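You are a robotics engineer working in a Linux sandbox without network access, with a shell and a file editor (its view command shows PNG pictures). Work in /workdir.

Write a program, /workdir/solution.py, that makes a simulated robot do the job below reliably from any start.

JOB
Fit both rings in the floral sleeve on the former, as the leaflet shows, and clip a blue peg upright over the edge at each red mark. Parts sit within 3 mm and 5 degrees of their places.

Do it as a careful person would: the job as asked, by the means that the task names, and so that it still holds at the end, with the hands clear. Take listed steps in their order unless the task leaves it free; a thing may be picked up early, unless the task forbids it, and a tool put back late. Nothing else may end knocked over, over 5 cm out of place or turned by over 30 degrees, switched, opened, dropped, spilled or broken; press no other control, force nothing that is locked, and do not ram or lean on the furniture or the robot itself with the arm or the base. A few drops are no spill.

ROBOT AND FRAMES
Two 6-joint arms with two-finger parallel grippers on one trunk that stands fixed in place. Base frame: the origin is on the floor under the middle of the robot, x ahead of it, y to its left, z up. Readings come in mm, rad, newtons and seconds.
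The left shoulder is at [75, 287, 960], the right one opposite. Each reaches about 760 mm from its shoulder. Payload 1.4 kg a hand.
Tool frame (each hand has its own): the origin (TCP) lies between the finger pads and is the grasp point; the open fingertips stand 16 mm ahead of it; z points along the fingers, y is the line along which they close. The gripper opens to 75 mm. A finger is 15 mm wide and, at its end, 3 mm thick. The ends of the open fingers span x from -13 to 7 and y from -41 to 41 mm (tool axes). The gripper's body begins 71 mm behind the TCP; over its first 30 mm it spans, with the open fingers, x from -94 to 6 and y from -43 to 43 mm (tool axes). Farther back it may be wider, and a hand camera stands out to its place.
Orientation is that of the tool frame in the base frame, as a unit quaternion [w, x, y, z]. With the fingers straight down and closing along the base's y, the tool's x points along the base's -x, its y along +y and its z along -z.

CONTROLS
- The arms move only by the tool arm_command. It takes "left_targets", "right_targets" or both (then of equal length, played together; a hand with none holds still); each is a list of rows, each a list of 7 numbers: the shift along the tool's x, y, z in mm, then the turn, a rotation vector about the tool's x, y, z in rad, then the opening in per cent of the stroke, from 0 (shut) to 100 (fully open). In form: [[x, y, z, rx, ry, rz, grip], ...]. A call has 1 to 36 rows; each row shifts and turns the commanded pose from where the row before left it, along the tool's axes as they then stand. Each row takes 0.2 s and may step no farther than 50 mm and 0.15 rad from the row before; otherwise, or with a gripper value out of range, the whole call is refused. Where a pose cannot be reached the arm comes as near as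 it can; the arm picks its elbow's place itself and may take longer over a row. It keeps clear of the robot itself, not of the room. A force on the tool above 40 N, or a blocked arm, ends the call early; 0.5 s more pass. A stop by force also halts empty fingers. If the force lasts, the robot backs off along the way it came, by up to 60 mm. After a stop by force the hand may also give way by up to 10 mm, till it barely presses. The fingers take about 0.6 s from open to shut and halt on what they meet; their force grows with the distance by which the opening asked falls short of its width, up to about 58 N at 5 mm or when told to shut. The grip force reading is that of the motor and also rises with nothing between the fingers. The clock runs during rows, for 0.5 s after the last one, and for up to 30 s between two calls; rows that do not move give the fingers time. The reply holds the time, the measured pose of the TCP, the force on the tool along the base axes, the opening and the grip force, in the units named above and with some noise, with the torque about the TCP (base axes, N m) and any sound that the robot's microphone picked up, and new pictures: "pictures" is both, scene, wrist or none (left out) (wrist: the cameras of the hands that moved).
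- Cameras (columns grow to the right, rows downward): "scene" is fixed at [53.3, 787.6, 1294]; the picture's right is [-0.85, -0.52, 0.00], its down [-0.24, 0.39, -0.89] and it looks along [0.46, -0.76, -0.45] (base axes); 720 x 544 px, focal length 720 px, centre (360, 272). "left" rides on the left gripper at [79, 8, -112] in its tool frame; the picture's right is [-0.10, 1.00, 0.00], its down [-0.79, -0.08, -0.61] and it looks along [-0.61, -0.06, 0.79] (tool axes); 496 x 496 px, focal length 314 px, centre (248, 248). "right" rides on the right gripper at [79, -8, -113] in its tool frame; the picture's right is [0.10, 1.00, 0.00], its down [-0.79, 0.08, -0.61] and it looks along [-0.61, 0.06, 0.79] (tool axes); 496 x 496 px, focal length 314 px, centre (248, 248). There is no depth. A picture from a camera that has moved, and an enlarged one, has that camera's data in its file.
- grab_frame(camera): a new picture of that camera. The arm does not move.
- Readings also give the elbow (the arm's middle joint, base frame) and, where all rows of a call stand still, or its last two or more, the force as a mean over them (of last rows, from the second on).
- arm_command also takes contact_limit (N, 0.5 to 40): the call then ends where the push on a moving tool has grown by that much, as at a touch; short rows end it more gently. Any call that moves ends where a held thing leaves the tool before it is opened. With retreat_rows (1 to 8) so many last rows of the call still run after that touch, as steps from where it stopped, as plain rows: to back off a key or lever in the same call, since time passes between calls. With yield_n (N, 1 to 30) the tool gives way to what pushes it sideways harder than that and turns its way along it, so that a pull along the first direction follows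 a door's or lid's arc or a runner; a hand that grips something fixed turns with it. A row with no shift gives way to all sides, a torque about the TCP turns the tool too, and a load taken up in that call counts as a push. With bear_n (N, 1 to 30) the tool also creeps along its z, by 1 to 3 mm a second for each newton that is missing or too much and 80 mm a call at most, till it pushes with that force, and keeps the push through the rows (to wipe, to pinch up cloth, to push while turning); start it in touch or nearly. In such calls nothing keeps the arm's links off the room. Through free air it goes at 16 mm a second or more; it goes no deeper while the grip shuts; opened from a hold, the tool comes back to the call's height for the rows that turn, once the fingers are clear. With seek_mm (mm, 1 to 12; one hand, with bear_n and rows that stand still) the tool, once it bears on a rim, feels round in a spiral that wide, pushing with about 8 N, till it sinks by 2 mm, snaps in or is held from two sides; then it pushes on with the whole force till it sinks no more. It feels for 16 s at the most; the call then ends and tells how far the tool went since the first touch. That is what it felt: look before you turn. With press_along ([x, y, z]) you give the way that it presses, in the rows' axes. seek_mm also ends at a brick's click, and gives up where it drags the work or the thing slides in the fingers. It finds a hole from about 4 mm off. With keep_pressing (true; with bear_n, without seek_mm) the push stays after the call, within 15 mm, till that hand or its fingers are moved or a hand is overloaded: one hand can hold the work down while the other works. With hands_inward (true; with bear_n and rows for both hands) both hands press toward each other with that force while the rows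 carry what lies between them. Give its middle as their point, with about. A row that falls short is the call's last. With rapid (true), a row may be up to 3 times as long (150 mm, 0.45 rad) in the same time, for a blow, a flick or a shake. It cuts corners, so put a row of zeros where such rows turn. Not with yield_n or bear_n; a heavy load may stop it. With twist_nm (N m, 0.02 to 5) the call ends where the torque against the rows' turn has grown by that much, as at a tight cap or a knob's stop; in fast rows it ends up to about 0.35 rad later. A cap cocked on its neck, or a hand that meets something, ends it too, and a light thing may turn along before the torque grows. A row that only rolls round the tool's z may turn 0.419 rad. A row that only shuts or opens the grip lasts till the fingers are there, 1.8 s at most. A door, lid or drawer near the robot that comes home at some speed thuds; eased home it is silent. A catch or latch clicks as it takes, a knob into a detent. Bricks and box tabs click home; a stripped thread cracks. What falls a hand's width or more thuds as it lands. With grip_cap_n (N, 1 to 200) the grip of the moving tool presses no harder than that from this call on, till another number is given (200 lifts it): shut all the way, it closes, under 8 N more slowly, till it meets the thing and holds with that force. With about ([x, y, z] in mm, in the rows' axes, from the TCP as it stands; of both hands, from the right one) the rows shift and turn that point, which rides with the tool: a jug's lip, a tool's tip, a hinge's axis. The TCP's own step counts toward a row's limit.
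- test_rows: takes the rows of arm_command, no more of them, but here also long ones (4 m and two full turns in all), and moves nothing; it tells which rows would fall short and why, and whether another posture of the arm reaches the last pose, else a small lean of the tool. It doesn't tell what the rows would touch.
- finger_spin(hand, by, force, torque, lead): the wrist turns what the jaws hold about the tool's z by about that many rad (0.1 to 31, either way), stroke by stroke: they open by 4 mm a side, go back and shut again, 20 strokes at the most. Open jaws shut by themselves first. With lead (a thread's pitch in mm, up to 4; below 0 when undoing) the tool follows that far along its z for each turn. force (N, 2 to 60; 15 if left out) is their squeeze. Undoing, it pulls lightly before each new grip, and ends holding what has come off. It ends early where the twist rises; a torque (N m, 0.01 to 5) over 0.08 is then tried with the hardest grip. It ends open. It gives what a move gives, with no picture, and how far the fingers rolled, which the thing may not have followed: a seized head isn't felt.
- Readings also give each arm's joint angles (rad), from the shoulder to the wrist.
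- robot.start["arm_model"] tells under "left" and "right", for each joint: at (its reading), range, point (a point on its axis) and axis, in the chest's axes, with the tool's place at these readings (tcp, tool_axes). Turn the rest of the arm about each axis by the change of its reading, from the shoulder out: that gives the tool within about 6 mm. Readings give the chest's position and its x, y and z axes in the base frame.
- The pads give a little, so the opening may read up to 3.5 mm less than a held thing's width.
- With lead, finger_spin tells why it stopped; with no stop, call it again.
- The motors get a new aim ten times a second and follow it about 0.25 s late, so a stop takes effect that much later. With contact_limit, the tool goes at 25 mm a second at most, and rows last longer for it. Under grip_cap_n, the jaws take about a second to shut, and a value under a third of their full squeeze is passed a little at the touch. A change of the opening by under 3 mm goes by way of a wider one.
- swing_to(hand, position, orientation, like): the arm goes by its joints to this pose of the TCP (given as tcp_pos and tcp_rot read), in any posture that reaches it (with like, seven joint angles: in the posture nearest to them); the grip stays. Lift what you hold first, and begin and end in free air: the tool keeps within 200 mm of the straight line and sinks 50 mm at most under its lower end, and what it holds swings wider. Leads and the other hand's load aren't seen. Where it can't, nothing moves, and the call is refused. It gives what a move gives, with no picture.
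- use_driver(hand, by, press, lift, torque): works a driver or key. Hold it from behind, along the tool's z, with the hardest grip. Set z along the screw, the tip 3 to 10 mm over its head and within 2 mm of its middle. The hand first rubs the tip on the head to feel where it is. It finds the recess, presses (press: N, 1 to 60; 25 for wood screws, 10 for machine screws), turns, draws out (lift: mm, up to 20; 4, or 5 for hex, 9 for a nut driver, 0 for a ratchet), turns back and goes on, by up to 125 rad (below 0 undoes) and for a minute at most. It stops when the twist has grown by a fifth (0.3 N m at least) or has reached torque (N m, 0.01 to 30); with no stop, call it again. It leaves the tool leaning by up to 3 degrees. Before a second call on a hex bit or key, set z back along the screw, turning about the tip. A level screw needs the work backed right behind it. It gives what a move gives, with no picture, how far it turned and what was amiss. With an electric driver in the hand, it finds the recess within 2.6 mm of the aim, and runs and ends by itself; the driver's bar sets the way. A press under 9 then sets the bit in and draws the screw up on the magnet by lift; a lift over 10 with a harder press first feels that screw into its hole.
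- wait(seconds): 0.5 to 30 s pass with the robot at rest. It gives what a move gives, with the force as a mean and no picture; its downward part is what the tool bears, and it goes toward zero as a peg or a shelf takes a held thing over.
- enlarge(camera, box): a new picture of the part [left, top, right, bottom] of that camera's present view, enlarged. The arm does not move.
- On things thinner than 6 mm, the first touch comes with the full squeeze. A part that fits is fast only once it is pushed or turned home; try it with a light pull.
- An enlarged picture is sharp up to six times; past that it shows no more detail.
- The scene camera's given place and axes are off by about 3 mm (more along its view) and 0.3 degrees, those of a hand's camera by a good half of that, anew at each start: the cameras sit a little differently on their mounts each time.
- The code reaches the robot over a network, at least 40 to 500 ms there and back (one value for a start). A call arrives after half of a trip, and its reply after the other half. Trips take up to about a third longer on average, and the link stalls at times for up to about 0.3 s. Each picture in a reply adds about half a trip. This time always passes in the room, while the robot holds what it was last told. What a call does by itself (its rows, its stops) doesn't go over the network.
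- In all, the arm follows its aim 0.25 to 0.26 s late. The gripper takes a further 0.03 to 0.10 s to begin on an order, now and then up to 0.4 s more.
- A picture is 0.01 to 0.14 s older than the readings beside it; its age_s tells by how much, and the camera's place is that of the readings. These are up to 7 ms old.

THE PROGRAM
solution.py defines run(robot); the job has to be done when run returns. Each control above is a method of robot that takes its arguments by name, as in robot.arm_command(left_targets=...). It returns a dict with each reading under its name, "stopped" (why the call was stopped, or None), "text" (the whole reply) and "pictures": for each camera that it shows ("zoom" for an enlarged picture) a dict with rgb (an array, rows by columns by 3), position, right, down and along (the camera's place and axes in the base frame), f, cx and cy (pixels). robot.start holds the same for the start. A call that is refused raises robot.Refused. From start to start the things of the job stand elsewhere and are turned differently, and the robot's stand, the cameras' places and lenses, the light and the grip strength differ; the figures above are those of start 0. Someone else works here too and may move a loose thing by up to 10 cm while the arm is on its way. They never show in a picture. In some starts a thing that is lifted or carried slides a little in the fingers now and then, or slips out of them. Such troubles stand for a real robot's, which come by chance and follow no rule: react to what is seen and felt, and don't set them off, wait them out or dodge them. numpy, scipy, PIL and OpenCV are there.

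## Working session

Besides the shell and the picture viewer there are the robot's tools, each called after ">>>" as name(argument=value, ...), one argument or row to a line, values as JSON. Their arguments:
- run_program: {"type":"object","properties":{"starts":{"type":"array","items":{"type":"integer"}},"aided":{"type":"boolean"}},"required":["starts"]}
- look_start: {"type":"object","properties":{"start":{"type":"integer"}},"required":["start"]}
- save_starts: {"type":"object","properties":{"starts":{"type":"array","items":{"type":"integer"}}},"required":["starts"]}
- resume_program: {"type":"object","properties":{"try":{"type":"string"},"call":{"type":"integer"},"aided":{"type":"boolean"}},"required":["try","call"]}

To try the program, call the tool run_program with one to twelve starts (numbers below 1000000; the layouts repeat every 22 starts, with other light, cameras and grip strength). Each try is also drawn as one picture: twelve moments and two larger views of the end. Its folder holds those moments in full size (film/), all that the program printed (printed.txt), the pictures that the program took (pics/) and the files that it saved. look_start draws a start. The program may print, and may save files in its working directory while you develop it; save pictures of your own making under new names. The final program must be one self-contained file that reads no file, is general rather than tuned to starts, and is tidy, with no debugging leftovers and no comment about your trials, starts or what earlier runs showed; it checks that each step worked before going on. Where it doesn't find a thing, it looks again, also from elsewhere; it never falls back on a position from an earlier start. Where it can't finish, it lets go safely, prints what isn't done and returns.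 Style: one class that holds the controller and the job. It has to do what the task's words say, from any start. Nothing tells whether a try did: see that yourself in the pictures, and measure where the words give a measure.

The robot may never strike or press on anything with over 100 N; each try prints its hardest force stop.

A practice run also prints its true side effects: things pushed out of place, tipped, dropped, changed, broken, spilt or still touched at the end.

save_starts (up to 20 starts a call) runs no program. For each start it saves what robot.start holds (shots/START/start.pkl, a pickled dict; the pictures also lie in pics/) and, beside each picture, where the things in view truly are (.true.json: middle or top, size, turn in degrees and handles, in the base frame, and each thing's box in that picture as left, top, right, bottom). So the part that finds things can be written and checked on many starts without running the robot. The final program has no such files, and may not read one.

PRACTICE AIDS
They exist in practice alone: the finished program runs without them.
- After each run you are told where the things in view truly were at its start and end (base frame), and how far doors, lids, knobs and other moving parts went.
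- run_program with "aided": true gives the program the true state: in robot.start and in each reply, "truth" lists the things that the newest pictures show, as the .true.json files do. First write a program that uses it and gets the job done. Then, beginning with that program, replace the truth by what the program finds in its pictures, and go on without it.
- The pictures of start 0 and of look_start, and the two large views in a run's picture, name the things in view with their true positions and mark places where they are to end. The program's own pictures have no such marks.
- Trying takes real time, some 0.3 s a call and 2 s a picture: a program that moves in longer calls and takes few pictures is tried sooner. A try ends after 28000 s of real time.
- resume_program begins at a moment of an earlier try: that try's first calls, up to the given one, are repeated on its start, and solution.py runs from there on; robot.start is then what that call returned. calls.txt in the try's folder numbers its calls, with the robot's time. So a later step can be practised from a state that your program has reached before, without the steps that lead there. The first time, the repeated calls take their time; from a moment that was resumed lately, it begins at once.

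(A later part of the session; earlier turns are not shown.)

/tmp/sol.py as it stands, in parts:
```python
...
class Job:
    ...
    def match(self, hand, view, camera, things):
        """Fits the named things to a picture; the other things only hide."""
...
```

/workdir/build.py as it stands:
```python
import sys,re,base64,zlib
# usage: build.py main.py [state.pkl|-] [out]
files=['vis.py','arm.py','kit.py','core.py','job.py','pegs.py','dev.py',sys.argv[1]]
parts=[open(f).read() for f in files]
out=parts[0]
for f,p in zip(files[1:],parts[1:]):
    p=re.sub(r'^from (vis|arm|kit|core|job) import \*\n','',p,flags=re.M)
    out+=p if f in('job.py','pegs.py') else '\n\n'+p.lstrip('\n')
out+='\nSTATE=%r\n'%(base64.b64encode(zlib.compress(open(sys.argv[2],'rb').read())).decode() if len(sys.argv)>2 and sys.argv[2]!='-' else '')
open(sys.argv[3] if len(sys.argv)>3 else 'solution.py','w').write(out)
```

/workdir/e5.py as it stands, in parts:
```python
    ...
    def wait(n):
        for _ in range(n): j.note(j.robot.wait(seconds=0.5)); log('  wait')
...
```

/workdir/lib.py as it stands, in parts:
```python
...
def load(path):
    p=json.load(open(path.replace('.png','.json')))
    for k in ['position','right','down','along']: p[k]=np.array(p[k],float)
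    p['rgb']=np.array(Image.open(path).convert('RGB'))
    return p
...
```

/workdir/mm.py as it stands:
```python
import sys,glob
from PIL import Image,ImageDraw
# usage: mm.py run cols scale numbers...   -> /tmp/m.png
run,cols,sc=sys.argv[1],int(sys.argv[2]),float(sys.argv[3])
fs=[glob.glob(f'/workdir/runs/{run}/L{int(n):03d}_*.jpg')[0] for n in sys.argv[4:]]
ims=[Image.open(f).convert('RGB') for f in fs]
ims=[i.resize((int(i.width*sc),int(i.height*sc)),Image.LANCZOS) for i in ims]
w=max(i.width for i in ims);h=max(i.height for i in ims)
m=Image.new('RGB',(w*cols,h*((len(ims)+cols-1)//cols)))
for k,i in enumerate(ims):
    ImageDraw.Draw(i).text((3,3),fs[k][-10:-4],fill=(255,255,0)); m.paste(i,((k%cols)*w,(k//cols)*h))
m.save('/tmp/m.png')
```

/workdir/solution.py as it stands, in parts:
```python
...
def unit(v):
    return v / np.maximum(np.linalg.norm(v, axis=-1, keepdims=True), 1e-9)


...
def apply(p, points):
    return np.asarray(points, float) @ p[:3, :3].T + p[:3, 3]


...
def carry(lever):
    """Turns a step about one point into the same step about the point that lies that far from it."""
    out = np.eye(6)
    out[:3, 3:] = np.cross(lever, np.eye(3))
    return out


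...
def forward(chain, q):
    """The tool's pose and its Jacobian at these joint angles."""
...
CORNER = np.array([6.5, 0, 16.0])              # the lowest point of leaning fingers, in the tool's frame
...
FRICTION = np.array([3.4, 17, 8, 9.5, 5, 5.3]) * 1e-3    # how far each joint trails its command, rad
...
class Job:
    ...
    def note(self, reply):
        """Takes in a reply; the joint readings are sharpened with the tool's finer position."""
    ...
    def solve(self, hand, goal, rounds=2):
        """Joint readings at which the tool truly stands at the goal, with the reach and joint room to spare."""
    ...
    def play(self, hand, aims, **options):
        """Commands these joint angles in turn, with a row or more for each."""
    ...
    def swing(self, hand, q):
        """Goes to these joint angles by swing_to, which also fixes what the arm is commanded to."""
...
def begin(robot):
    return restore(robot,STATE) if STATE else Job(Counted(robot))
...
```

```bash
cd /workdir && grep -n -B14 -A10 'TROUBLE' runs/026_start1/log.txt | cut -c1-210; grep -n -B14 -A3 'TROUBLE' runs/026_start0/log.txt | cut -c1-210
```

```text
101-[98 t117]   L37l sc0.68 [0.3 0.1 0.3][0.  0.2 0.1] load:233/0.84
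102-[98 t117] seated [-0.39 -0.05 -0.49] [-0.27 -0.29 -0.25]
103-[101 t120] TRUE sleeve [685.0, -61.0, 829.0] ring [684. -60. 888.] 
104-[101 t120]   L38l sc0.66 [0.  0.2 0. ][ 0. -0.  0.] board:63/0.97 former:262/0.85 sleeve:205/0.85 spoked:312/0.79
105-[101 t120] placed spoked [-0.15  0.13  0.39] 0.11 312 0.79
106-[101 t120] plan 170.0 125.0 right
107-[101 t120] === saved before_turn_former
108-[101 t120] ##### turn_former right 2 2.97
109-[102 t124] turn right 2 239.97 170.0 54.0
110-[104 t126] TRUE sleeve [685.0, -61.0, 829.0] ring [684. -60. 888.] 
111-[104 t126]   L39r sc0.69 [-0.9  0.   0.9][-0. -0.  0.] board:130/0.80 former:174/0.91 sleeve:189/0.88 spoked:283/0.87
112-[109 t131]    settled 5 [ 2.4 -3.  -3.2] [-0.6 -0.7  0.1]
113-[115 t137]    settled 5 [  8.2  -7.7 -12.3] [-2.7 -2.7 -0. ]
114-[116 t138] grip 1.6 55.8
115:[116 t138] TROUBLE the fingers missed the post
116-[119 t141] turn right 2 240.06 170.0 54.0
117-[121 t143] TRUE sleeve [689.0, -63.0, 831.0] ring [689. -63. 891.] 
118-[121 t143]   L40r sc0.45 [ 0.5 -1.2  0.3][ 0.  -0.1  0.1] board:133/0.81 former:167/0.74 sleeve:192/0.55 spoked:282/0.46
119-[121 t143]   L41r sc0.57 [-1.7  1.6  0. ][-0.1  0.   0.7] board:152/0.77 former:152/0.80 sleeve:194/0.91 spoked:299/0.55
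120-[121 t143] WIDE
121-[122 t145]    settled 1 [ 1.  -0.3 -0.6] [ 0.1 -0.  -0.1]
122-[123 t146]    settled 0 [ 1.8 -1.2 -1.4] [-0.2 -0.3 -0.1]
123-[124 t148] grip 18.0 55.8
124-[128 t154] TRUE sleeve [683.0, -60.0, 829.0] ring [683. -59. 888.] 
125-[128 t154]   L42l sc0.59 [0.2 0.1 0.3][ 0.1  0.1 -0.2] board:152/0.97 former:241/0.93 sleeve:267/0.46 spoked:263/0.80
82-[73 t110] seated [-1.93  0.38 -4.01] [0.29 0.53 0.09]
83-[75 t114]    settled 2 [-2.2  1.6 -5.9] [ 0.6  0.9 -0. ]
84-[76 t114]   L36r sc0.74 [-0.2  0.  -0.1][ 0. -0.  0.] board:79/0.97 former:291/0.95 plain:71/0.72
85-[76 t114]   L36r sc0.77 [-0.2  0.6  0.1][ 0.2  0.  -0.2] load:245/0.96
86-[76 t114] seated [-1.92  1.03 -5.02] [ 0.37  0.9  -0.06]
87-[78 t117]    settled 2 [-2.   1.9 -6. ] [0.4 0.7 0.1]
88-[79 t117]   L37r sc0.76 [-0.1  0.  -0. ][0. 0. 0.] board:79/1.00 former:287/0.94 plain:57/0.81
89-[79 t117]   L37r sc0.78 [-0.   0.4  0.1][0.1 0.  0.3] load:247/0.97
90-[79 t117] seated [-1.93  1.49 -5.03] [0.26 0.73 0.11]
91-[81 t120]    settled 2 [-2.3  2.6 -6. ] [0.7 1.  0.1]
92-[84 t123]   L38r sc0.76 [-0.2 -0.  -0.1][ 0. -0.  0.] board:94/0.98 former:295/0.96 plain:55/0.82 sleeve:244/0.98
93-[84 t123] placed sleeve [ 3.05 -1.05  2.61] 1.6 244 0.98
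94-[85 t123]   L39r sc0.75 [-0.2  0.  -0.1][ 0. -0.  0.] board:94/0.99 former:295/0.96 plain:65/0.72 sleeve:244/0.98
95-[85 t123] placed sleeve [ 3.11 -0.98  2.5 ] 1.63 244 0.98
96:[85 t123] TROUBLE the sleeve is not in its place
97-[89 t130]   L40l sc0.76 [-0.5 -1.2  1.1][ 0.   0.1 -0.1] board:411/0.92 former:356/0.94 spoked:381/0.99 plain:73/0.96 sleeve:289/0.95
98-[89 t130] placed sleeve [3.12 0.16 2.45] 1.75 289 0.95
99-[89 t130] plan sleeve [38. 72.] 6 42.99
```

```bash
cd /workdir && python3 - <<'E'
import pickle,numpy as np,re
R=pickle.load(open('/tmp/sends.pkl','rb'))
for run in ('026_start0','026_start1'):
    L=open(f'runs/{run}/log.txt').read().split('\n'); S={int(x['call']):x for x in R if x['run']==run}
    for l in L:
        m=re.match(r'\[(\d+) t\d+\] peg error 22',l)
        if m:
            k=max(c for c in S if c<=int(m[1])); x=S[k]; print(run,x['h'],x['q'].round(3).tolist(),x['T'][:3,3].round(),round(x['spare']))
E
ls m*.py; cat m7.py
```

```text
026_start0 1 [0.625, 0.84, 0.883, 0.456, 1.412, -0.176] [568.  90. 986.] 26
026_start0 1 [0.631, 0.839, 0.879, 0.468, 1.421, -0.169] [565.  90. 986.] 26
026_start0 1 [0.63, 0.838, 0.876, 0.471, 1.412, -0.171] [564.  91. 988.] 26
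026_start0 0 [0.404, 0.845, 0.82, 0.763, 1.939, 0.416] [620. 108. 967.] 21
026_start0 0 [0.403, 0.845, 0.824, 0.77, 1.943, 0.421] [619. 109. 965.] 22
026_start0 1 [0.62, 0.85, 0.85, 0.482, 1.395, -0.175] [568.  90. 990.] 24
026_start0 1 [0.622, 0.849, 0.848, 0.48, 1.393, -0.175] [568.  91. 991.] 24
026_start0 1 [0.62, 0.836, 0.873, 0.483, 1.386, -0.173] [564.  88. 988.] 26
026_start0 0 [0.401, 0.803, 0.897, 0.707, 1.96, 0.431] [620. 113. 970.] 28
026_start0 1 [0.622, 0.874, 0.812, 0.503, 1.396, -0.188] [570.  92. 987.] 21
026_start0 1 [0.621, 0.847, 0.857, 0.478, 1.386, -0.173] [567.  91. 989.] 24
026_start0 0 [0.422, 0.795, 0.919, 0.688, 1.99, 0.396] [616. 107. 970.] 29
026_start0 0 [0.419, 0.794, 0.915, 0.689, 1.995, 0.396] [617. 109. 972.] 29
026_start0 1 [0.62, 0.841, 0.873, 0.452, 1.391, -0.18] [569.  91. 990.] 26
026_start1 1 [0.57, 0.866, 0.955, 0.211, 1.864, 0.058] [643.  19. 985.] 33
026_start1 1 [0.586, 0.911, 0.89, 0.208, 1.951, 0.119] [650.  23. 987.] 27
026_start1 1 [0.427, 0.815, 0.931, 0.493, 1.274, -0.431] [617. -13. 978.] 30
026_start1 1 [0.436, 0.814, 0.922, 0.493, 1.278, -0.426] [616.  -8. 983.] 30
026_start1 1 [0.579, 0.878, 0.93, 0.241, 1.871, 0.033] [640.  22. 983.] 30
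026_start1 1 [0.586, 0.915, 0.897, 0.213, 1.939, 0.084] [649.  23. 981.] 27
026_start1 1 [0.586, 0.912, 0.897, 0.202, 1.937, 0.077] [650.  24. 985.] 28
026_start1 1 [0.426, 0.816, 0.924, 0.498, 1.267, -0.433] [617. -12. 980.] 30
026_start1 1 [0.574, 0.88, 0.921, 0.233, 1.86, 0.028] [643.  22. 987.] 30
026_start1 1 [0.58, 0.913, 0.891, 0.214, 1.929, 0.089] [651.  21. 984.] 27
026_start1 1 [0.416, 0.833, 0.871, 0.541, 1.237, -0.452] [619. -14. 986.] 25
026_start1 1 [0.417, 0.831, 0.883, 0.531, 1.237, -0.443] [618. -13. 983.] 26
m1.py
m2.py
m3.py
m4.py
m5.py
m6.py
m7.py
mm.py
mont.py
montf.py
def run(robot):
    j=begin(robot)
    def report(tag):
        for k in j.clipped.values(): j.world[k].doubt=j.world[k].doubt+doubt([.2,.2,1],.3)
        j.world['sleeve'].doubt=j.world['sleeve'].doubt+doubt([.2,.2,1],.3)
        j.look('left',Z*105,270)
        j.debug('CREEP',tag,'sleeve',j.world['sleeve'].pose[2,3]-LEDGE,' '.join(f'{m}:{j.world[k].pose[2,3]-RIM-PEG_RISE:+.2f}' for m,k in j.clipped.items()))
    def experiment():
        j.stand_by('right'); j.stand_by('left')
        report('start')
        for k in range(3):
            j.note(j.robot.wait(seconds=30)); report('wait')
        home=j.tool('right')
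        for k in range(2):
            t=j.readings['time_s']
            while j.readings['time_s']<t+28: j.go('right',raised(home,-30),home,raised(home,-30),home,pace=8)
            report('air')
    steps=j.steps
    def more():
        n=0
        for s in steps():
            yield s
            n+=s[0].__name__=='clip_peg'
        yield experiment,
    j.steps=more
    global save
    _save=save
    def save(j,tag):
        s=j.__dict__.pop('steps'); _save(j,tag); j.steps=s
    j.run()
```

```bash
cd /workdir && cat > m8.py <<'E'
def run(robot):
    j=begin(robot); out=open('exp.txt','w',buffering=1)
    rng=np.random.default_rng(1)
    for hand,q0 in (('right',[0.625,0.80,0.883,0.456,1.412,-0.176]),('left',[0.404,0.80,0.86,0.763,1.939,0.416])):
        arm=j.arms[hand]; q0=np.array(q0); home=arm.q.copy()
        j.swing(hand,q0)
        def J(q=None):
            T,Jm=forward(arm.chain,arm.q if q is None else q); return carry(T[:3,:3]@CORNER)@Jm
        def z(q): return apply(forward(arm.chain,q)[0],CORNER)[2]
        def two(dz,q):
            q=q.copy()
            p0=apply(forward(arm.chain,q)[0],CORNER); out_=unit((p0-arm.chain.points[0])*[1,1,0])
            for _ in range(3):
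                e=p0+Z*dz-apply(forward(arm.chain,q)[0],CORNER); A=np.array([out_,Z])@J(q)[:3,2:4]
                q[2:4]+=np.linalg.solve(A,[e@out_,e[2]])
            return q
        for rep in range(7):
            for kind in ('B5','B10','B20','B2.5','N5','D5','E5'):
                top=q0+rng.normal(0,0.004,6)*[0,0,1,1,0,0]
                j.play(hand,[two(12,top)]); j.play(hand,[top,top])
                start=arm.q.copy(); goal=two(-20,start); pace=float(kind[1:]); n=int(20/pace)
                base=arm.aim.copy(); mask=np.array([0,0,1,1,0,0])
                steps=np.linspace(start,goal,n+1)[1:]
                lead=FRICTION*np.sign(goal-start)*(kind[0]=='B')
                aims=[base*(1-mask)+mask*(s+lead) for s in steps]
                way=mask*np.sign(goal-start)
                if kind[0]=='D': aims+=[aims[-1]+way*a for a in (0.02,-0.016,0.012,-0.006,0)]
                if kind[0]=='E': aims+=[aims[-1]+mask*a for a in (0.02,-0.016,0.012,-0.006,0)]
                j.play(hand,aims); qs=[arm.q.copy()]
                for w in (0.5,1.0): j.note(j.robot.wait(seconds=w)); qs.append(arm.q.copy())
                print(hand,kind,*np.round([z(q)-z(goal) for q in qs],2),*np.round(np.concatenate([(arm.aim-q)[1:4]*1e3 for q in [start]*0+qs]),1),*np.round((base-start)[1:4]*1e3,1),file=out)
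        j.swing(hand,home)
E
python3 build.py m8.py && python3 -c "import ast;ast.parse(open('solution.py').read())"
```

```text
(no output)
```

>>> run_program(
  starts=[0,1],
)

```text
start 0: the program ran to its end; ended at 722 s after 494 calls; force stops 0; side effects: none; picture: runs/027_start0/film.png
truly, at the start (base frame, mm): plain ring middle [529.0, 385.0, 767.0], turned -90.0 degrees; floral sleeve middle [634.0, 230.0, 807.0], turned -90.0 degrees; spoked ring middle [629.0, -200.0, 773.0], turned -90.0 degrees; blue peg middle [462.0, -96.0, 806.0], turned 0.0 degrees; blue peg middle [462.0, -127.0, 806.0], turned 0.0 degrees; blue peg middle [462.0, -158.0, 806.0], turned 0.0 degrees; blue peg middle [462.0, -189.0, 806.0], turned 0.0 degrees; blue peg middle [462.0, -220.0, 806.0], turned 0.0 degrees; blue peg middle [462.0, -251.0, 806.0], turned 0.0 degrees; blue peg middle [462.0, -282.0, 806.0], turned 0.0 degrees; blue peg middle [462.0, -313.0, 806.0], turned 0.0 degrees; blue peg middle [462.0, -344.0, 806.0], turned 0.0 degrees; blue peg lever middle [454.0, -344.0, 803.0], turned to 9.7 degrees (shut 0.0, open 15.0); blue peg lever middle [454.0, -313.0, 803.0], turned to 9.7 degrees (shut 0.0, open 15.0); blue peg lever middle [454.0, -282.0, 803.0], turned to 9.7 degrees (shut 0.0, open 15.0); blue peg lever middle [454.0, -251.0, 803.0], turned to 9.7 degrees (shut 0.0, open 15.0)
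truly, at the end (base frame, mm): plain ring middle [529.0, 385.0, 767.0], turned -90.0 degrees; floral sleeve middle [634.0, 230.0, 807.0], turned -90.0 degrees; spoked ring middle [629.0, -200.0, 773.0], turned -90.0 degrees; blue peg middle [462.0, -96.0, 806.0], turned 0.0 degrees; blue peg middle [462.0, -127.0, 806.0], turned 0.0 degrees; blue peg middle [462.0, -158.0, 806.0], turned 0.0 degrees; blue peg middle [462.0, -189.0, 806.0], turned 0.0 degrees; blue peg middle [462.0, -220.0, 806.0], turned 0.0 degrees; blue peg middle [462.0, -251.0, 806.0], turned 0.0 degrees; blue peg middle [462.0, -282.0, 806.0], turned 0.0 degrees; blue peg middle [462.0, -313.0, 806.0], turned 0.0 degrees; blue peg middle [462.0, -344.0, 806.0], turned 0.0 degrees; blue peg lever middle [454.0, -344.0, 803.0], turned to 9.7 degrees (shut 0.0, open 15.0); blue peg lever middle [454.0, -313.0, 803.0], turned to 9.7 degrees (shut 0.0, open 15.0); blue peg lever middle [454.0, -282.0, 803.0], turned to 9.7 degrees (shut 0.0, open 15.0); blue peg lever middle [454.0, -251.0, 803.0], turned to 9.7 degrees (shut 0.0, open 15.0)
truly, parts that move: blue peg lever turns from 0 (shut) to 15 (open) degrees: 9.7 at the start, 9.7 to 9.7 on the way, 9.7 at the end; blue peg lever turns from 0 (shut) to 15 (open) degrees: 9.7 at the start, 9.7 to 9.7 on the way, 9.7 at the end; blue peg lever turns from 0 (shut) to 15 (open) degrees: 9.7 at the start, 9.7 to 9.7 on the way, 9.7 at the end; blue peg lever turns from 0 (shut) to 15 (open) degrees: 9.7 at the start, 9.7 to 9.7 on the way, 9.7 at the end; blue peg lever turns from 0 (shut) to 15 (open) degrees: 9.7 at the start, 9.7 to 9.7 on the way, 9.7 at the end; blue peg lever turns from 0 (shut) to 15 (open) degrees: 9.7 at the start,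 9.7 to 9.7 on the way, 9.7 at the end; blue peg lever turns from 0 (shut) to 15 (open) degrees: 9.7 at the start, 9.7 to 9.7 on the way, 9.7 at the end

start 1: the program crashed; ended at 0 s after 1 calls; force stops 0; side effects: none; picture: runs/027_start1/film.png
truly, at the start (base frame, mm): plain ring middle [579.0, 285.0, 767.0], turned -90.0 degrees; floral sleeve middle [684.0, 130.0, 807.0], turned -90.0 degrees; spoked ring middle [679.0, -300.0, 773.0], turned -90.0 degrees; blue peg middle [512.0, -196.0, 806.0], turned 0.0 degrees; blue peg middle [512.0, -227.0, 806.0], turned 0.0 degrees; blue peg middle [512.0, -258.0, 806.0], turned 0.0 degrees; blue peg middle [512.0, -289.0, 806.0], turned 0.0 degrees; blue peg middle [512.0, -320.0, 806.0], turned 0.0 degrees; blue peg middle [512.0, -351.0, 806.0], turned 0.0 degrees; blue peg middle [512.0, -382.0, 806.0], turned 0.0 degrees; blue peg middle [512.0, -413.0, 806.0], turned 0.0 degrees; blue peg middle [512.0, -444.0, 806.0], turned 0.0 degrees; blue peg lever middle [504.0, -444.0, 803.0], turned to 9.7 degrees (shut 0.0, open 15.0); blue peg lever middle [504.0, -413.0, 803.0], turned to 9.7 degrees (shut 0.0, open 15.0); blue peg lever middle [504.0, -382.0, 803.0], turned to 9.7 degrees (shut 0.0, open 15.0); blue peg lever middle [504.0, -351.0, 803.0], turned to 9.7 degrees (shut 0.0, open 15.0)
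truly, at the end (base frame, mm): plain ring middle [579.0, 285.0, 767.0], turned -90.0 degrees; floral sleeve middle [684.0, 130.0, 807.0], turned -90.0 degrees; spoked ring middle [679.0, -300.0, 773.0], turned -90.0 degrees; blue peg middle [512.0, -196.0, 806.0], turned 0.0 degrees; blue peg middle [512.0, -227.0, 806.0], turned 0.0 degrees; blue peg middle [512.0, -258.0, 806.0], turned 0.0 degrees; blue peg middle [512.0, -289.0, 806.0], turned 0.0 degrees; blue peg middle [512.0, -320.0, 806.0], turned 0.0 degrees; blue peg middle [512.0, -351.0, 806.0], turned 0.0 degrees; blue peg middle [512.0, -382.0, 806.0], turned 0.0 degrees; blue peg middle [512.0, -413.0, 806.0], turned 0.0 degrees; blue peg middle [512.0, -444.0, 806.0], turned 0.0 degrees; blue peg lever middle [504.0, -444.0, 803.0], turned to 9.7 degrees (shut 0.0, open 15.0); blue peg lever middle [504.0, -413.0, 803.0], turned to 9.7 degrees (shut 0.0, open 15.0); blue peg lever middle [504.0, -382.0, 803.0], turned to 9.7 degrees (shut 0.0, open 15.0); blue peg lever middle [504.0, -351.0, 803.0], turned to 9.7 degrees (shut 0.0, open 15.0)
truly, parts that move: blue peg lever turns from 0 (shut) to 15 (open) degrees: 9.7 at the start, 9.7 to 9.7 on the way, 9.7 at the end; blue peg lever turns from 0 (shut) to 15 (open) degrees: 9.7 at the start, 9.7 to 9.7 on the way, 9.7 at the end; blue peg lever turns from 0 (shut) to 15 (open) degrees: 9.7 at the start, 9.7 to 9.7 on the way, 9.7 at the end; blue peg lever turns from 0 (shut) to 15 (open) degrees: 9.7 at the start, 9.7 to 9.7 on the way, 9.7 at the end
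Traceback (most recent call last):
  File "solution.py", line 1927, in run
    j.swing(hand,q0)
    ~~~~~~~^^^^^^^^^
  File "solution.py", line 943, in swing
    self.note(self.robot.swing_to(hand=hand, position=goal[:3, 3].tolist(), orientation=[w, x, y, z],
              ~~~~~~~~~~~~~~~~~~~^^^^^^^^^^^^^^^^^^^^^^^^^^^^^^^^^^^^^^^^^^^^^^^^^^^^^^^^^^^^^^^^^^^^
  File "solution.py", line 1888, in g
    return f(*a,**k)
Refused: it found no way there; nothing moved
```

```bash
cd /workdir && sort -s -k1,2 runs/027_start0/exp.txt | awk '{printf "%s %-4s z %5.1f %5.1f %5.1f | %5.1f %5.1f %5.1f | %5.1f %5.1f %5.1f | %5.1f %5.1f %5.1f | before %5.1f %5.1f %5.1f\n",substr($1,1,1),$2,$3,$4,$5,$6,$7,$8,$9,$10,$11,$12,$13,$14,$15,$16,$17}' | grep '^r' | head -49; python3 - <<'E'
import collections,numpy as np
d=collections.defaultdict(list)
for l in open('/workdir/runs/027_start0/exp.txt'):
    w=l.split(); d[w[0],w[1]].append([float(x) for x in w[2:5]])
for k,v in sorted(d.items()): v=np.array(v); print(k,v.mean(0).round(2),v.std(0).round(2),'drift',(v[:,2]-v[:,0]).std().round(2))
E
```

```text
r B10  z  -4.8  -4.9  -4.9 |  -4.7   5.6  -9.3 |  -4.8   5.5  -9.3 |  -4.8   5.5  -9.3 | before   1.3   4.5  -8.9
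r B10  z  -8.1  -8.6  -8.6 |  -4.6  -4.6   2.5 |  -5.3  -4.6   2.4 |  -5.0  -5.1   2.2 | before   3.1   0.2  -2.7
r B10  z -10.9 -11.1 -11.1 |  -4.5 -16.0   8.4 |  -4.8 -16.3   8.4 |  -4.8 -16.3   8.4 | before   1.4 -26.0   8.2
r B10  z  -3.9  -7.4  -7.3 |  -5.3  10.8 -13.2 |  -6.7  -0.1  -2.1 |  -6.5  -0.7  -0.9 | before   1.7   8.9  -5.2
r B10  z  -2.4  -3.8  -4.0 |  -5.6   9.8  -6.1 |  -5.6   6.2  -5.7 |  -5.5   6.0  -6.1 | before   0.4   0.2   1.0
r B10  z  -1.7  -2.2  -2.4 |   2.0  12.3  -9.6 |   1.3  12.8 -11.0 |   1.0  12.8 -10.9 | before   7.8  -6.7   1.8
r B10  z  -8.3  -8.3  -8.3 |  -1.1  -4.6  -2.2 |  -1.2  -4.6  -2.2 |  -1.2  -4.6  -2.2 | before   5.4   3.4  -4.5
r B2.5 z  -7.7  -8.0  -8.0 |  -4.7  -4.6  -0.5 |  -5.1  -4.5  -0.8 |  -4.8  -4.8  -0.9 | before   1.5 -12.0   0.4
r B2.5 z  -8.1  -8.0  -8.0 |  -1.1  -8.4   3.2 |  -1.1  -8.3   3.5 |  -1.1  -8.3   3.5 | before   4.1 -28.7  13.8
r B2.5 z  -6.8  -6.9  -6.9 |  -2.4   4.6  -9.2 |  -2.5   4.6  -9.1 |  -2.5   4.5  -9.2 | before   6.3 -14.0   7.6
r B2.5 z  -5.6  -5.5  -5.5 |  -7.0   1.0  -3.5 |  -6.9   1.0  -3.6 |  -6.8   1.0  -3.6 | before  -1.1  14.7 -10.8
r B2.5 z  -7.1  -6.6  -6.6 |  -7.6  -1.6   1.5 |  -6.7  -2.5   3.2 |  -6.7  -2.5   3.2 | before   0.3 -10.4   4.8
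r B2.5 z  -4.1  -4.1  -4.2 |  -6.7   5.7  -7.2 |  -6.7   5.7  -7.2 |  -5.9   4.3  -6.8 | before  -1.0   1.0  -1.7
r B2.5 z  -8.2  -7.9  -7.8 |   0.6  -6.0   3.9 |   0.8  -5.8   4.2 |   0.9  -5.8   4.1 | before   7.9 -24.2  11.0
r B20  z  -3.6  -4.8  -4.7 |  -4.9   8.0  -7.6 |  -5.8   6.5  -7.1 |  -5.5   6.2  -7.1 | before   1.4 -15.9   8.3
r B20  z  -8.1  -8.5  -8.5 |  -4.9  -7.3   3.5 |  -5.6  -7.3   3.6 |  -4.6  -8.9   4.0 | before   1.1 -15.5   5.8
r B20  z  -7.1  -6.6  -6.6 |  -0.0  -4.4   3.6 |   1.0  -4.8   3.5 |   1.0  -4.8   3.5 | before   6.4 -17.9  12.0
r B20  z  -1.3  -1.4  -1.7 |  -6.7  17.3 -13.6 |  -6.9  17.2 -13.6 |  -6.4  15.9 -13.4 | before   0.6   5.4  -1.2
r B20  z  -5.9  -5.7  -5.8 |  -5.9   4.3  -9.0 |  -5.6   2.9  -5.4 |  -5.3   2.5  -5.5 | before   1.2  15.0  -8.9
r B20  z  -3.8  -3.8  -3.8 |  -6.1  10.5 -12.2 |  -6.0  10.5 -12.2 |  -6.0  10.5 -12.2 | before   0.9   7.4  -4.9
r B20  z  -9.3 -10.0 -10.0 |   2.2 -16.1   6.5 |   1.6 -16.5   5.8 |   1.9 -16.8   5.7 | before   5.0  -1.3  -5.0
r B5   z  -4.9  -4.7  -4.6 |  -4.5   4.8  -4.8 |  -3.6   4.1  -5.0 |  -3.5   4.2  -4.9 | before   2.4  15.0 -10.8
r B5   z  -8.3  -8.3  -8.3 |  -5.0  -3.3  -1.8 |  -4.2  -4.6  -1.4 |  -4.2  -4.6  -1.4 | before   2.7  -4.2   2.3
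r B5   z  -4.4  -4.8  -4.8 |  -6.7   6.5  -9.0 |  -7.8   7.0  -8.9 |  -7.6   6.8  -9.1 | before  -0.6  -7.5  -0.1
r B5   z  -5.3  -5.0  -5.0 |  -5.7   6.3  -5.4 |  -4.7   5.5  -5.2 |  -5.0   6.1  -5.4 | before   2.8  -8.1   1.8
r B5   z  -5.3  -5.5  -5.7 |  -6.1   4.0  -5.7 |  -6.4   3.4  -4.3 |  -5.9   2.1  -3.7 | before   0.7  -5.3  -2.6
r B5   z  -8.8  -8.6  -8.6 |  -2.2  -9.1   4.1 |  -1.5  -9.7   4.0 |  -1.5  -9.7   4.0 | before   3.9 -26.4  15.4
r B5   z  -5.1  -5.2  -5.3 |  -2.4   4.8  -4.3 |  -2.5   4.8  -4.3 |  -2.3   4.1  -4.1 | before   4.9  -0.6  -1.3
r D5   z -10.1 -10.1 -10.0 |  -4.7 -17.6   9.2 |  -4.7 -17.6   9.2 |  -4.5 -17.6   9.1 | before   1.8  -2.1  -4.3
r D5   z  -6.6  -6.4  -6.3 |  -8.0  -4.2  -2.4 |  -7.9  -4.0  -2.4 |  -7.8  -3.9  -2.3 | before  -1.0   2.8  -9.7
r D5   z  -7.9  -7.8  -7.7 |   1.0  -9.1   3.4 |   1.1  -9.1   3.3 |   1.2  -9.1   3.3 | before   8.2  -9.9   5.8
r D5   z  -4.9  -4.8  -4.6 | -11.9  -9.9   7.0 | -11.8  -9.9   7.2 | -11.6  -9.8   7.1 | before  -8.9   4.1  -6.7
r D5   z  -6.8  -6.7  -6.7 |  -4.6 -10.1   7.4 |  -5.1  -8.9   6.8 |  -5.1  -8.9   6.8 | before   1.4  -1.8  -2.1
r D5   z  -8.9  -9.0  -8.9 |  -2.4 -14.8   5.1 |  -2.6 -14.9   5.1 |  -2.4 -14.8   5.1 | before   2.9  -4.2   2.2
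r D5   z -11.1 -10.9 -10.8 |  -4.6 -21.3  15.0 |  -4.5 -21.2  15.2 |  -4.3 -21.0  15.2 | before   2.7 -14.1   3.9
r E5   z  -5.9  -5.6  -5.5 |  -4.5  -5.1   2.2 |  -4.2  -5.0   2.3 |  -4.1  -4.8   2.2 | before   1.9  -7.0   3.8
r E5   z  -4.2  -4.2  -4.2 |  -7.7  -3.4   0.5 |  -7.8  -3.1  -0.1 |  -7.8  -3.1  -0.1 | before  -3.2  -4.1  -2.3
r E5   z  -7.3  -7.4  -7.2 |   2.3  -8.0   3.5 |   2.1  -8.0   3.6 |   2.2  -7.8   3.9 | before   9.4  -5.0   1.2
r E5   z  -3.5  -3.5  -3.4 |  -6.6  -5.3  -0.9 |  -6.5  -5.4  -1.0 |  -6.4  -5.3  -1.0 | before  -5.0 -11.1   8.7
r E5   z  -4.4  -4.4  -4.4 |  -2.9  -5.7   4.8 |  -2.8  -5.8   4.7 |  -2.8  -5.8   4.7 | before   1.6 -10.2   3.9
r E5   z -10.7 -10.7 -10.5 |  -2.9 -19.6   7.2 |  -2.9 -19.6   7.2 |  -2.7 -19.5   7.6 | before   2.7 -29.3  10.2
r E5   z  -6.5  -6.3  -6.1 |  -2.7  -8.3   4.4 |  -2.6  -8.2   4.5 |  -2.3  -8.1   4.4 | before   3.1  -5.0   0.8
r N5   z  -5.9  -5.7  -5.6 |  -3.5  -3.6  -2.7 |  -3.2  -3.5  -2.8 |  -3.0  -3.4  -2.8 | before   2.6  11.4 -11.8
r N5   z  -4.3  -4.5  -4.6 |   0.8   2.7  -5.5 |   1.2   1.4  -5.0 |   1.2   1.3  -5.0 | before   7.9  -7.2  -4.6
r N5   z  -7.0  -6.8  -6.5 |  -1.7  -7.3  -0.3 |  -1.5  -7.1  -0.3 |  -1.3  -7.0   0.1 | before   4.2 -16.6   7.7
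r N5   z   1.2   0.7   0.6 |  -7.5  16.3 -13.9 |  -7.7  15.3 -13.9 |  -7.9  15.2 -13.9 | before  -2.3  12.0  -6.8
r N5   z  -3.2  -3.2  -3.2 |  -5.6   1.0  -2.6 |  -5.6   1.0  -2.6 |  -5.7   0.9  -2.5 | before  -0.6 -17.9   6.3
r N5   z  -3.3  -5.0  -5.0 |  -4.5   2.5  -2.5 |  -4.8  -1.2  -2.1 |  -4.7  -1.3  -2.3 | before   1.8   4.5  -5.2
r N5   z  -8.8  -8.8  -8.8 |  -3.8 -13.9   8.7 |  -3.6 -14.1   8.5 |  -3.6 -14.1   8.5 | before   3.1   0.3  -0.6
('left', 'B10') [-2.64 -2.6  -2.63] [3.22 3.1  3.08] drift 0.28
('left', 'B2.5') [-1.54 -1.57 -1.55] [2.84 2.72 2.64] drift 0.26
('left', 'B20') [-2.08 -2.15 -2.17] [2.91 2.86 2.84] drift 0.59
('left', 'B5') [ 0.15 -0.14 -0.19] [1.62 1.6  1.56] drift 0.59
('left', 'D5') [-1.73 -1.73 -1.63] [1.79 1.8  1.79] drift 0.08
('left', 'E5') [0.24 0.25 0.25] [1.94 1.83 1.85] drift 0.33
('left', 'N5') [ 0.01 -0.02 -0.04] [2.39 2.34 2.34] drift 0.16
('right', 'B10') [-5.73 -6.62 -6.66] [3.17 2.88 2.82] drift 1.15
('right', 'B2.5') [-6.81 -6.74 -6.73] [1.36 1.35 1.32] drift 0.24
('right', 'B20') [-5.59 -5.82 -5.84] [2.62 2.67 2.61] drift 0.49
('right', 'B5') [-6.02 -6.02 -6.04] [1.66 1.57 1.58] drift 0.29
('right', 'D5') [-8.06 -7.96 -7.86] [1.99 2.02 2.01] drift 0.12
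('right', 'E5') [-6.07 -6.02 -5.91] [2.27 2.27 2.2 ] drift 0.16
('right', 'N5') [-4.46 -4.76 -4.76] [3.   2.78 2.7 ] drift 0.69
```

```bash
cd /workdir && python3 - <<'E'
import numpy as np
np.set_printoptions(precision=2,suppress=True,linewidth=200)
for hand in ('right','left'):
    rows=[l.split() for l in open('/workdir/runs/027_start0/exp.txt') if l.startswith(hand)]
    kind=np.array([r[1] for r in rows]); v=np.array([[float(x) for x in r[2:]] for r in rows])
    b=v[:,13]; a=v[:,10].copy()
    for k in set(kind): a[kind==k]-=a[kind==k].mean()
    print(hand,'before',b.round()); print('after',a.round())
    print('sd',b.std(),a.std(),'corr before-after',np.corrcoef(b,a)[0,1],'after-nextbefore',np.corrcoef(a[:-1],b[1:])[0,1],'before lag1',np.corrcoef(b[:-1],b[1:])[0,1],'lag2',np.corrcoef(b[:-2],b[2:])[0,1])
    print('wrist/elbow',np.polyfit(v[:,13],v[:,14],1),np.corrcoef(v[:,13],v[:,14])[0,1],'shoulder/elbow',np.polyfit(v[:,13],v[:,12],1))
E
head -12 runs/027_start0/calls.txt | cut -c1-200
```

```text
right before [ 15.   4. -16. -12.  11.  -2.  -7.  -4.   0. -16. -29.  -7.   3.  -4.  -8. -26. -18. -14. -17. -10.  -5.  -8.   9.   5.  15.  12.   4. -11.  -5.   0.  15. -10. -18.  -2. -10. -26.  -7.   7.   1.
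   4.  -4. -29.  -1.   3.  -1. -24.   0. -14.  -5.]
after [  3.   6.   6.  -3.  -2.  -5.   3.  -6.  -5. -10.  -7.   2.   8.   5.   6. -16.  -5.   6.  -6.   3.  -0.   5.  -0.  15.   3.  16.   2.   2.   1.   6.   2.  -1.   2.   3.   2. -11.  13.  10.   6.
  -0.  -3. -12.   3.  -4. -17.  -4. -13.  -9.  -0.]
sd 11.282773724744361 7.25833993019575 corr before-after 0.4677915360531331 after-nextbefore 0.4189407283401419 before lag1 0.2741396256042759 lag2 -0.13666486068045675
wrist/elbow [-0.55 -2.38] -0.9227128584742377 shoulder/elbow [-0.09  1.72]
left before [-12. -14. -22. -29.  -6.  -7.  -4.   5.   6. -16. -33.  -4.   3.  -5.  -0.   8.  -1.  -8. -12.  -9.  -9.   2. -17.  -1.  -8.  -4.  19.   6.   6.   2.   4.  14.   4.  20.   8.  10.  -1.   6.  -7.
  -2. -12.   1.  -8.   4.   4.  10.   4.  -4.  15.]
after [ -0. -18.   3.  -2.  -8.  -3.  -7.  12.   6.  -4.   3.  -2.  -4.  -2.   1.  -7. -17. -16.  -8.   1.  -5. -12.  -3.   1.   1.  -4.  -7.   7.   3.  -1.  -1.  -1.   7.  13.   8.   1.  -0.   0.  15.
  12.  -2.  -2.  -5.  23.  18.  -1.   4.   2.   3.]
sd 10.90908817979848 8.154106086147024 corr before-after 0.2489169969925411 after-nextbefore 0.3217917968149906 before lag1 0.4518455572891527 lag2 0.3161103693654691
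wrist/elbow [-0.55 -1.07] -0.9125496894337976 shoulder/elbow [-0.26 -1.35]
1 1.8 s swing_to
2 2.9 s arm_command
3 4.1 s arm_command
4 5.7 s arm_command
5 7.0 s wait
6 8.8 s wait
7 9.8 s arm_command
8 11.0 s arm_command
9 12.2 s arm_command
10 13.5 s wait
11 15.3 s wait
12 16.4 s arm_command
```

```bash
cd /workdir && cat > sg6.py <<'E'
import pickle,numpy as np,collections
np.set_printoptions(precision=2,suppress=True,linewidth=200)
R=pickle.load(open('/tmp/sends.pkl','rb'))
F=np.array([3.4,17,8,9.5,5,5.3])*1e-3
seqs=collections.defaultdict(list)
for x in R: seqs[x['run'],x['h']].append(x)
# state: friction state from realised motion
def run(gain,band,Fj,cross=0,slow=0.0):
    out=[]
    for key,xs in seqs.items():
        st=np.zeros(6); off=np.zeros(6); base=np.zeros(6)
        for x in xs:
            dq=x['q']-x['q0']; st=np.clip(st+dq/band,-1,1)
            res=(x['aim']-x['q'])-Fj*st
            e=res-off
            if x['n']<=5 and 15<x['spare']<45 and np.abs(x['aim']-x['aim0']).max()>1e-4 and abs(x['T'][2,3]-980)<25: out.append(np.r_[e*1e3,(x['J'][2,2:4]@e[2:4]),x['n']])
            base=base+slow*(res-base)
            off=base+gain*(res-base) if slow else off+gain*e
    return np.array(out)
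for band in (2e-3,5e-3,10e-3):
  for f in (0,4e-3,8e-3):
    Fj=F.copy(); Fj[2:4]=f
    print('band',band,'F',f,[ (g,round(1.4826*np.median(np.abs(run(g,band,Fj)[:,6])),2)) for g in (0,0.15,0.3,0.5,0.7,1.0)])
for g in (0.3,0.5,0.7):
    Fj=F.copy(); Fj[2:4]=4e-3
    o=run(g,5e-3,Fj,slow=0.1); print(g,len(o),1.4826*np.median(np.abs(o[:,6])),1.4826*np.median(np.abs(o[o[:,7]==1,6])),1.4826*np.median(np.abs(o[o[:,7]>2,6])))
E
python3 sg6.py
```

```text
band 0.002 F 0 [(0, np.float64(5.8)), (0.15, np.float64(3.79)), (0.3, np.float64(3.74)), (0.5, np.float64(3.61)), (0.7, np.float64(3.66)), (1.0, np.float64(3.89))]
band 0.002 F 0.004 [(0, np.float64(5.57)), (0.15, np.float64(3.59)), (0.3, np.float64(3.51)), (0.5, np.float64(3.77)), (0.7, np.float64(3.87)), (1.0, np.float64(4.07))]
band 0.002 F 0.008 [(0, np.float64(5.95)), (0.15, np.float64(3.83)), (0.3, np.float64(4.12)), (0.5, np.float64(4.55)), (0.7, np.float64(4.77)), (1.0, np.float64(5.14))]
band 0.005 F 0 [(0, np.float64(5.8)), (0.15, np.float64(3.79)), (0.3, np.float64(3.74)), (0.5, np.float64(3.61)), (0.7, np.float64(3.66)), (1.0, np.float64(3.89))]
band 0.005 F 0.004 [(0, np.float64(5.55)), (0.15, np.float64(3.66)), (0.3, np.float64(3.59)), (0.5, np.float64(3.89)), (0.7, np.float64(3.92)), (1.0, np.float64(4.0))]
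band 0.005 F 0.008 [(0, np.float64(5.99)), (0.15, np.float64(3.97)), (0.3, np.float64(4.16)), (0.5, np.float64(4.42)), (0.7, np.float64(4.61)), (1.0, np.float64(4.74))]
band 0.01 F 0 [(0, np.float64(5.8)), (0.15, np.float64(3.79)), (0.3, np.float64(3.74)), (0.5, np.float64(3.61)), (0.7, np.float64(3.66)), (1.0, np.float64(3.89))]
band 0.01 F 0.004 [(0, np.float64(5.58)), (0.15, np.float64(3.76)), (0.3, np.float64(3.45)), (0.5, np.float64(3.66)), (0.7, np.float64(3.7)), (1.0, np.float64(3.79))]
band 0.01 F 0.008 [(0, np.float64(6.02)), (0.15, np.float64(3.83)), (0.3, np.float64(3.98)), (0.5, np.float64(4.15)), (0.7, np.float64(4.18)), (1.0, np.float64(4.37))]
0.3 574 3.6320975420003885 3.731641900957097 3.031539244539927
0.5 574 3.5769402091184452 3.6191931005073434 3.3616452790691564
0.7 574 3.6271718432225044 3.530914065796161 3.459699546278293
```

```bash
cd /workdir && python3 - <<'E'
import pickle,numpy as np
np.set_printoptions(precision=1,suppress=True,linewidth=220,sign=' ',floatmode='fixed')
R=pickle.load(open('/tmp/sends.pkl','rb'))
for x in R:
    if x['run']=='026_start1' and 102<=x['call']<=124:
        print(int(x['call']),x['h'],int(x['n']),'sp %.0f'%x['spare'],'daim',(x['aim']-x['aim0'])*1e3,'dq',(x['q']-x['q0'])*1e3,'trail',(x['aim']-x['q'])*1e3,x['force'])
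E
python3 - <<'E'
import pickle,numpy as np,collections
np.set_printoptions(precision=0,suppress=True,linewidth=220,sign=' ',floatmode='fixed')
R=pickle.load(open('/tmp/sends.pkl','rb'))
d=collections.defaultdict(list)
for x in R:
    if x['n']==1 and 15<x['spare']<45: d[x['run'],x['h']].append((x['aim']-x['q'])*1e3)
for k,v in d.items(): print(k,len(v),np.median(v,0),np.std(v,0))
E
python3 mm.py 026_start1 2 1 39 40 
```

```text
102 0 6 sp 39 daim [-229.2  -52.8  133.6   -5.1 -308.6 -410.0] dq [-227.9  -53.7  134.5   -6.8 -296.4 -405.2] trail [-3.0  1.9 -8.3  5.8 -8.9 -6.7] [ 0.3  0.5 -0.5]
103 1 8 sp 20 daim [-164.8   64.4  -20.9  143.3 -567.9 -542.1] dq [-161.2   55.9  -74.9  184.2 -558.2 -534.0] trail [ -5.1   6.1  27.2 -18.9  -8.1  -8.3] [ 0.5 -0.9  2.0]
105 1 2 sp 24 daim [  0.1  -6.4   8.0 -14.0  -1.3  -0.1] dq [ -2.4   7.0  44.0 -31.9  -5.6  -7.1] trail [-2.6 -7.2 -8.8 -1.0 -3.8 -1.4] [-3.7  0.7 -0.5]
106 1 1 sp 22 daim [  3.1 -23.5  -7.9   9.2  12.2  11.9] dq [  1.3 -12.0 -20.5  18.0   3.6   6.2] trail [ -0.8 -18.8   3.7  -9.8   4.8   4.3] [-1.5 -0.1 -1.0]
107 1 1 sp 23 daim [ -2.2  16.6  16.7 -17.2   1.0  -4.8] dq [ -1.1   4.3  12.3 -29.7   3.1  -0.0] trail [-1.9 -6.5  8.1  2.7  2.8 -0.4] [-0.8 -0.5 -0.3]
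108 1 1 sp 23 daim [  1.7   3.0 -15.7  27.6  -3.6  -4.1] dq [ 2.6 -2.5  1.8 28.1  0.5 -4.0] trail [-2.8 -1.0 -9.4  2.2 -1.4 -0.5] [-1.3 -1.1 -0.3]
109 1 1 sp 23 daim [ -4.0  -1.8   5.4 -22.5  -0.2   9.1] dq [ -2.9   1.7  -5.0 -25.0  -0.3   7.4] trail [-4.0 -4.4  1.0  4.6 -1.4  1.2] [ 2.3  1.8  0.6]
110 1 4 sp 28 daim [  2.0  23.3  73.8 -89.8  -1.2  -2.3] dq [   1.0    3.4   67.3 -119.0  -16.9    3.5] trail [-3.0 15.5  7.5 33.7 14.4 -4.7] [-2.5  0.5  2.1]
111 1 2 sp 29 daim [  1.2 -18.8   2.7  34.1   6.1  -9.2] dq [-1.9 -4.5  3.8 -1.5 -0.5 -7.3] trail [ 0.1  1.2  6.4 69.3 21.1 -6.6] [ 4.2  1.8  1.0]
112 1 2 sp 29 daim [ 2.9 -3.1 10.6 -3.5  3.8  7.5] dq [ 4.9 -1.0 -0.4  2.0  5.2  1.4] trail [-1.9 -0.9 17.4 63.7 19.6 -0.5] [ 6.7  1.8  2.0]
113 1 2 sp 29 daim [-4.3 -0.7  5.6  1.2  3.1 -1.0] dq [-2.6 -2.9  5.6 -2.4  4.3 -1.3] trail [-3.6  1.3 17.4 67.3 18.4 -0.2] [ 3.9  2.5  1.4]
114 1 2 sp 30 daim [ 2.2 -2.0  9.4 -2.5  3.5  4.5] dq [ 1.5 -4.1  7.0 -2.9  5.0  2.9] trail [-2.9  3.4 19.8 67.8 17.0  1.4] [ 4.2  0.9  1.8]
115 1 2 sp 30 daim [-1.3 -2.9 12.0 -4.9  1.9  0.3] dq [-0.2 -2.7  7.4 -6.8  2.0  0.4] trail [-4.0  3.2 24.5 69.7 16.9  1.4] [ 4.3  1.8  2.2]
116 1 1 sp 31 daim [ 0.0  0.0  0.0  0.0  0.0  0.0] dq [ 0.5 -3.6  4.9  6.8 -0.2 -3.4] trail [-4.5  6.8 19.6 62.9 17.1  4.8] [ 2.7  1.0  1.8]
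117 1 1 sp 31 daim [ 0.0  0.0  0.0  0.0  0.0  0.0] dq [-0.6 -0.4  1.6  5.5  0.3  0.1] trail [-3.9  7.2 18.0 57.4 16.9  4.7] [ 3.4  1.2  2.4]
118 1 2 sp 24 daim [  2.0 -32.5 -97.0  27.5 -19.4  -5.8] dq [  3.3 -11.7 -76.2  77.9  -0.2   0.1] trail [ -5.3 -13.6  -2.8   7.0  -2.3  -1.2] [-2.4  0.0 -0.5]
119 1 2 sp 20 daim [  7.7 -49.2 -65.2  85.8  28.0  35.1] dq [  4.0 -45.4 -52.9  77.2  26.2  31.3] trail [ -1.6 -17.5 -15.1  15.6  -0.6   2.6] [ 2.4 -0.7 -0.8]
120 1 4 sp 21 daim [-11.0 101.6  35.2 -23.9 -32.8 -40.9] dq [ -7.7  73.2  10.9  -2.2 -26.1 -37.0] trail [-4.8 10.9  9.2 -6.0 -7.2 -1.3] [-0.5 -0.4  0.6]
122 1 1 sp 26 daim [  1.9 -60.8  73.9 -53.2  18.9  21.4] dq [ -0.2 -22.9  64.2 -42.9   6.5  16.1] trail [ -2.7 -27.0  18.9 -16.4   5.1   4.0] [ 4.5  0.2 -0.2]
123 1 4 sp 32 daim [  0.7  44.7  47.4 -60.3  -6.8  -5.2] dq [  1.0   6.8  67.7 -81.3   1.6  -0.3] trail [-3.0 10.9 -1.4  4.6 -3.3 -1.0] [-2.7 -1.0  0.8]
124 1 1 sp 32 daim [ 0.0  0.0  0.0  0.0  0.0  0.0] dq [-1.2 -0.0 -0.3  1.8 -4.9  1.6] trail [-1.8 10.9 -1.2  2.8  1.6 -2.6] [-0.7  0.1  0.6]
('024_start0', 0) 68 [ -0.  16.  -7. -11.   5.   0.] [  4.   9.   9.  14.   6.   6.]
('024_start1', 0) 47 [ 1. -2.  4. -5.  2. -1.] [ 2.  7.  8.  7.  6.  6.]
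('024_start1', 1) 144 [  1.   0. -11.   5.   3.   0.] [ 3.  5.  9.  7.  4.  3.]
('024_start11', 0) 7 [ 2.  0.  2. -8.  1. -3.] [  1.   6.  11.   7.   3.   5.]
('024_start13', 0) 36 [  1.   1. -10.  -0.  -2.  -3.] [  3.  12.  10.   7.   4.   4.]
('024_start13', 1) 115 [ 2. -3. -2. -0. -1.  2.] [ 3.  7.  9.  6.  5.  4.]
('024_start14', 0) 18 [ 0.  8.  1. -3. -1. -1.] [ 4.  9.  7.  8.  6.  5.]
('024_start14', 1) 129 [ 1.  0. -9.  3.  2.  1.] [ 2.  4.  9.  7.  4.  3.]
('024_start16', 0) 45 [ 1.  0.  3. -5.  1. -0.] [ 3.  6.  9.  8.  5.  4.]
('024_start16', 1) 42 [ 0. -3. -5.  0.  2. -0.] [  2.   4.  10.   9.   4.   3.]
('024_start17', 0) 30 [ 1. -3.  6. -6. -1.  2.] [  3.   7.  10.   8.   5.   5.]
('024_start17', 1) 7 [ 3.  1.  4. -6.  2. -1.] [ 2.  1.  5.  4.  2.  2.]
('024_start2', 0) 84 [ 0. -3.  5. -8. -0. -1.] [  3.   8.  12.  10.   5.   4.]
('024_start2', 1) 78 [ -1.   0. -10.   5.  -0.  -1.] [ 3.  4.  8.  7.  4.  3.]
('024_start3', 0) 25 [ 1. -1. -5.  3. -1. -0.] [  3.   3.  10.   9.   5.   3.]
('024_start3', 1) 6 [  2.   1. -16.   6.   7.   1.] [  3.   1.  11.  10.   3.   3.]
('024_start4', 0) 19 [ 2.  1.  1. -3.  4. -1.] [  2.  13.  16.   8.   6.   6.]
('024_start4', 1) 167 [ -1.   5. -12.   4.  -1.  -1.] [  3.   6.  11.   8.   6.   4.]
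('026_start0', 0) 59 [ 1. -1.  6. -9.  1.  1.] [  2.   8.  10.   7.   5.   4.]
('026_start0', 1) 69 [-1. -1.  3. -5. -1. -4.] [  2.   9.  13.   8.   5.   4.]
('026_start1', 0) 22 [ -1.  -1. -11.  -3.   1.  -2.] [  3.  10.  13.  10.   7.   7.]
('026_start1', 1) 129 [ -2.   1. -18.   8.  -1.   0.] [  3.   6.  15.  13.   6.   4.]
('026_start11', 0) 57 [-1. -0. -4.  2. -1. -2.] [  3.   7.  13.  12.   6.   7.]
('026_start11', 1) 59 [ 2.  3. -5. -0.  1.  0.] [ 2.  7.  9.  7.  4.  4.]
('026_start9', 0) 36 [ 1.  3. -6. -5.  1. -1.] [  3.   6.  11.  10.   5.   5.]
('026_start9', 1) 65 [ 2. -1. 10. -9. -3.  0.] [  2.   5.  11.  12.   4.   3.]
```

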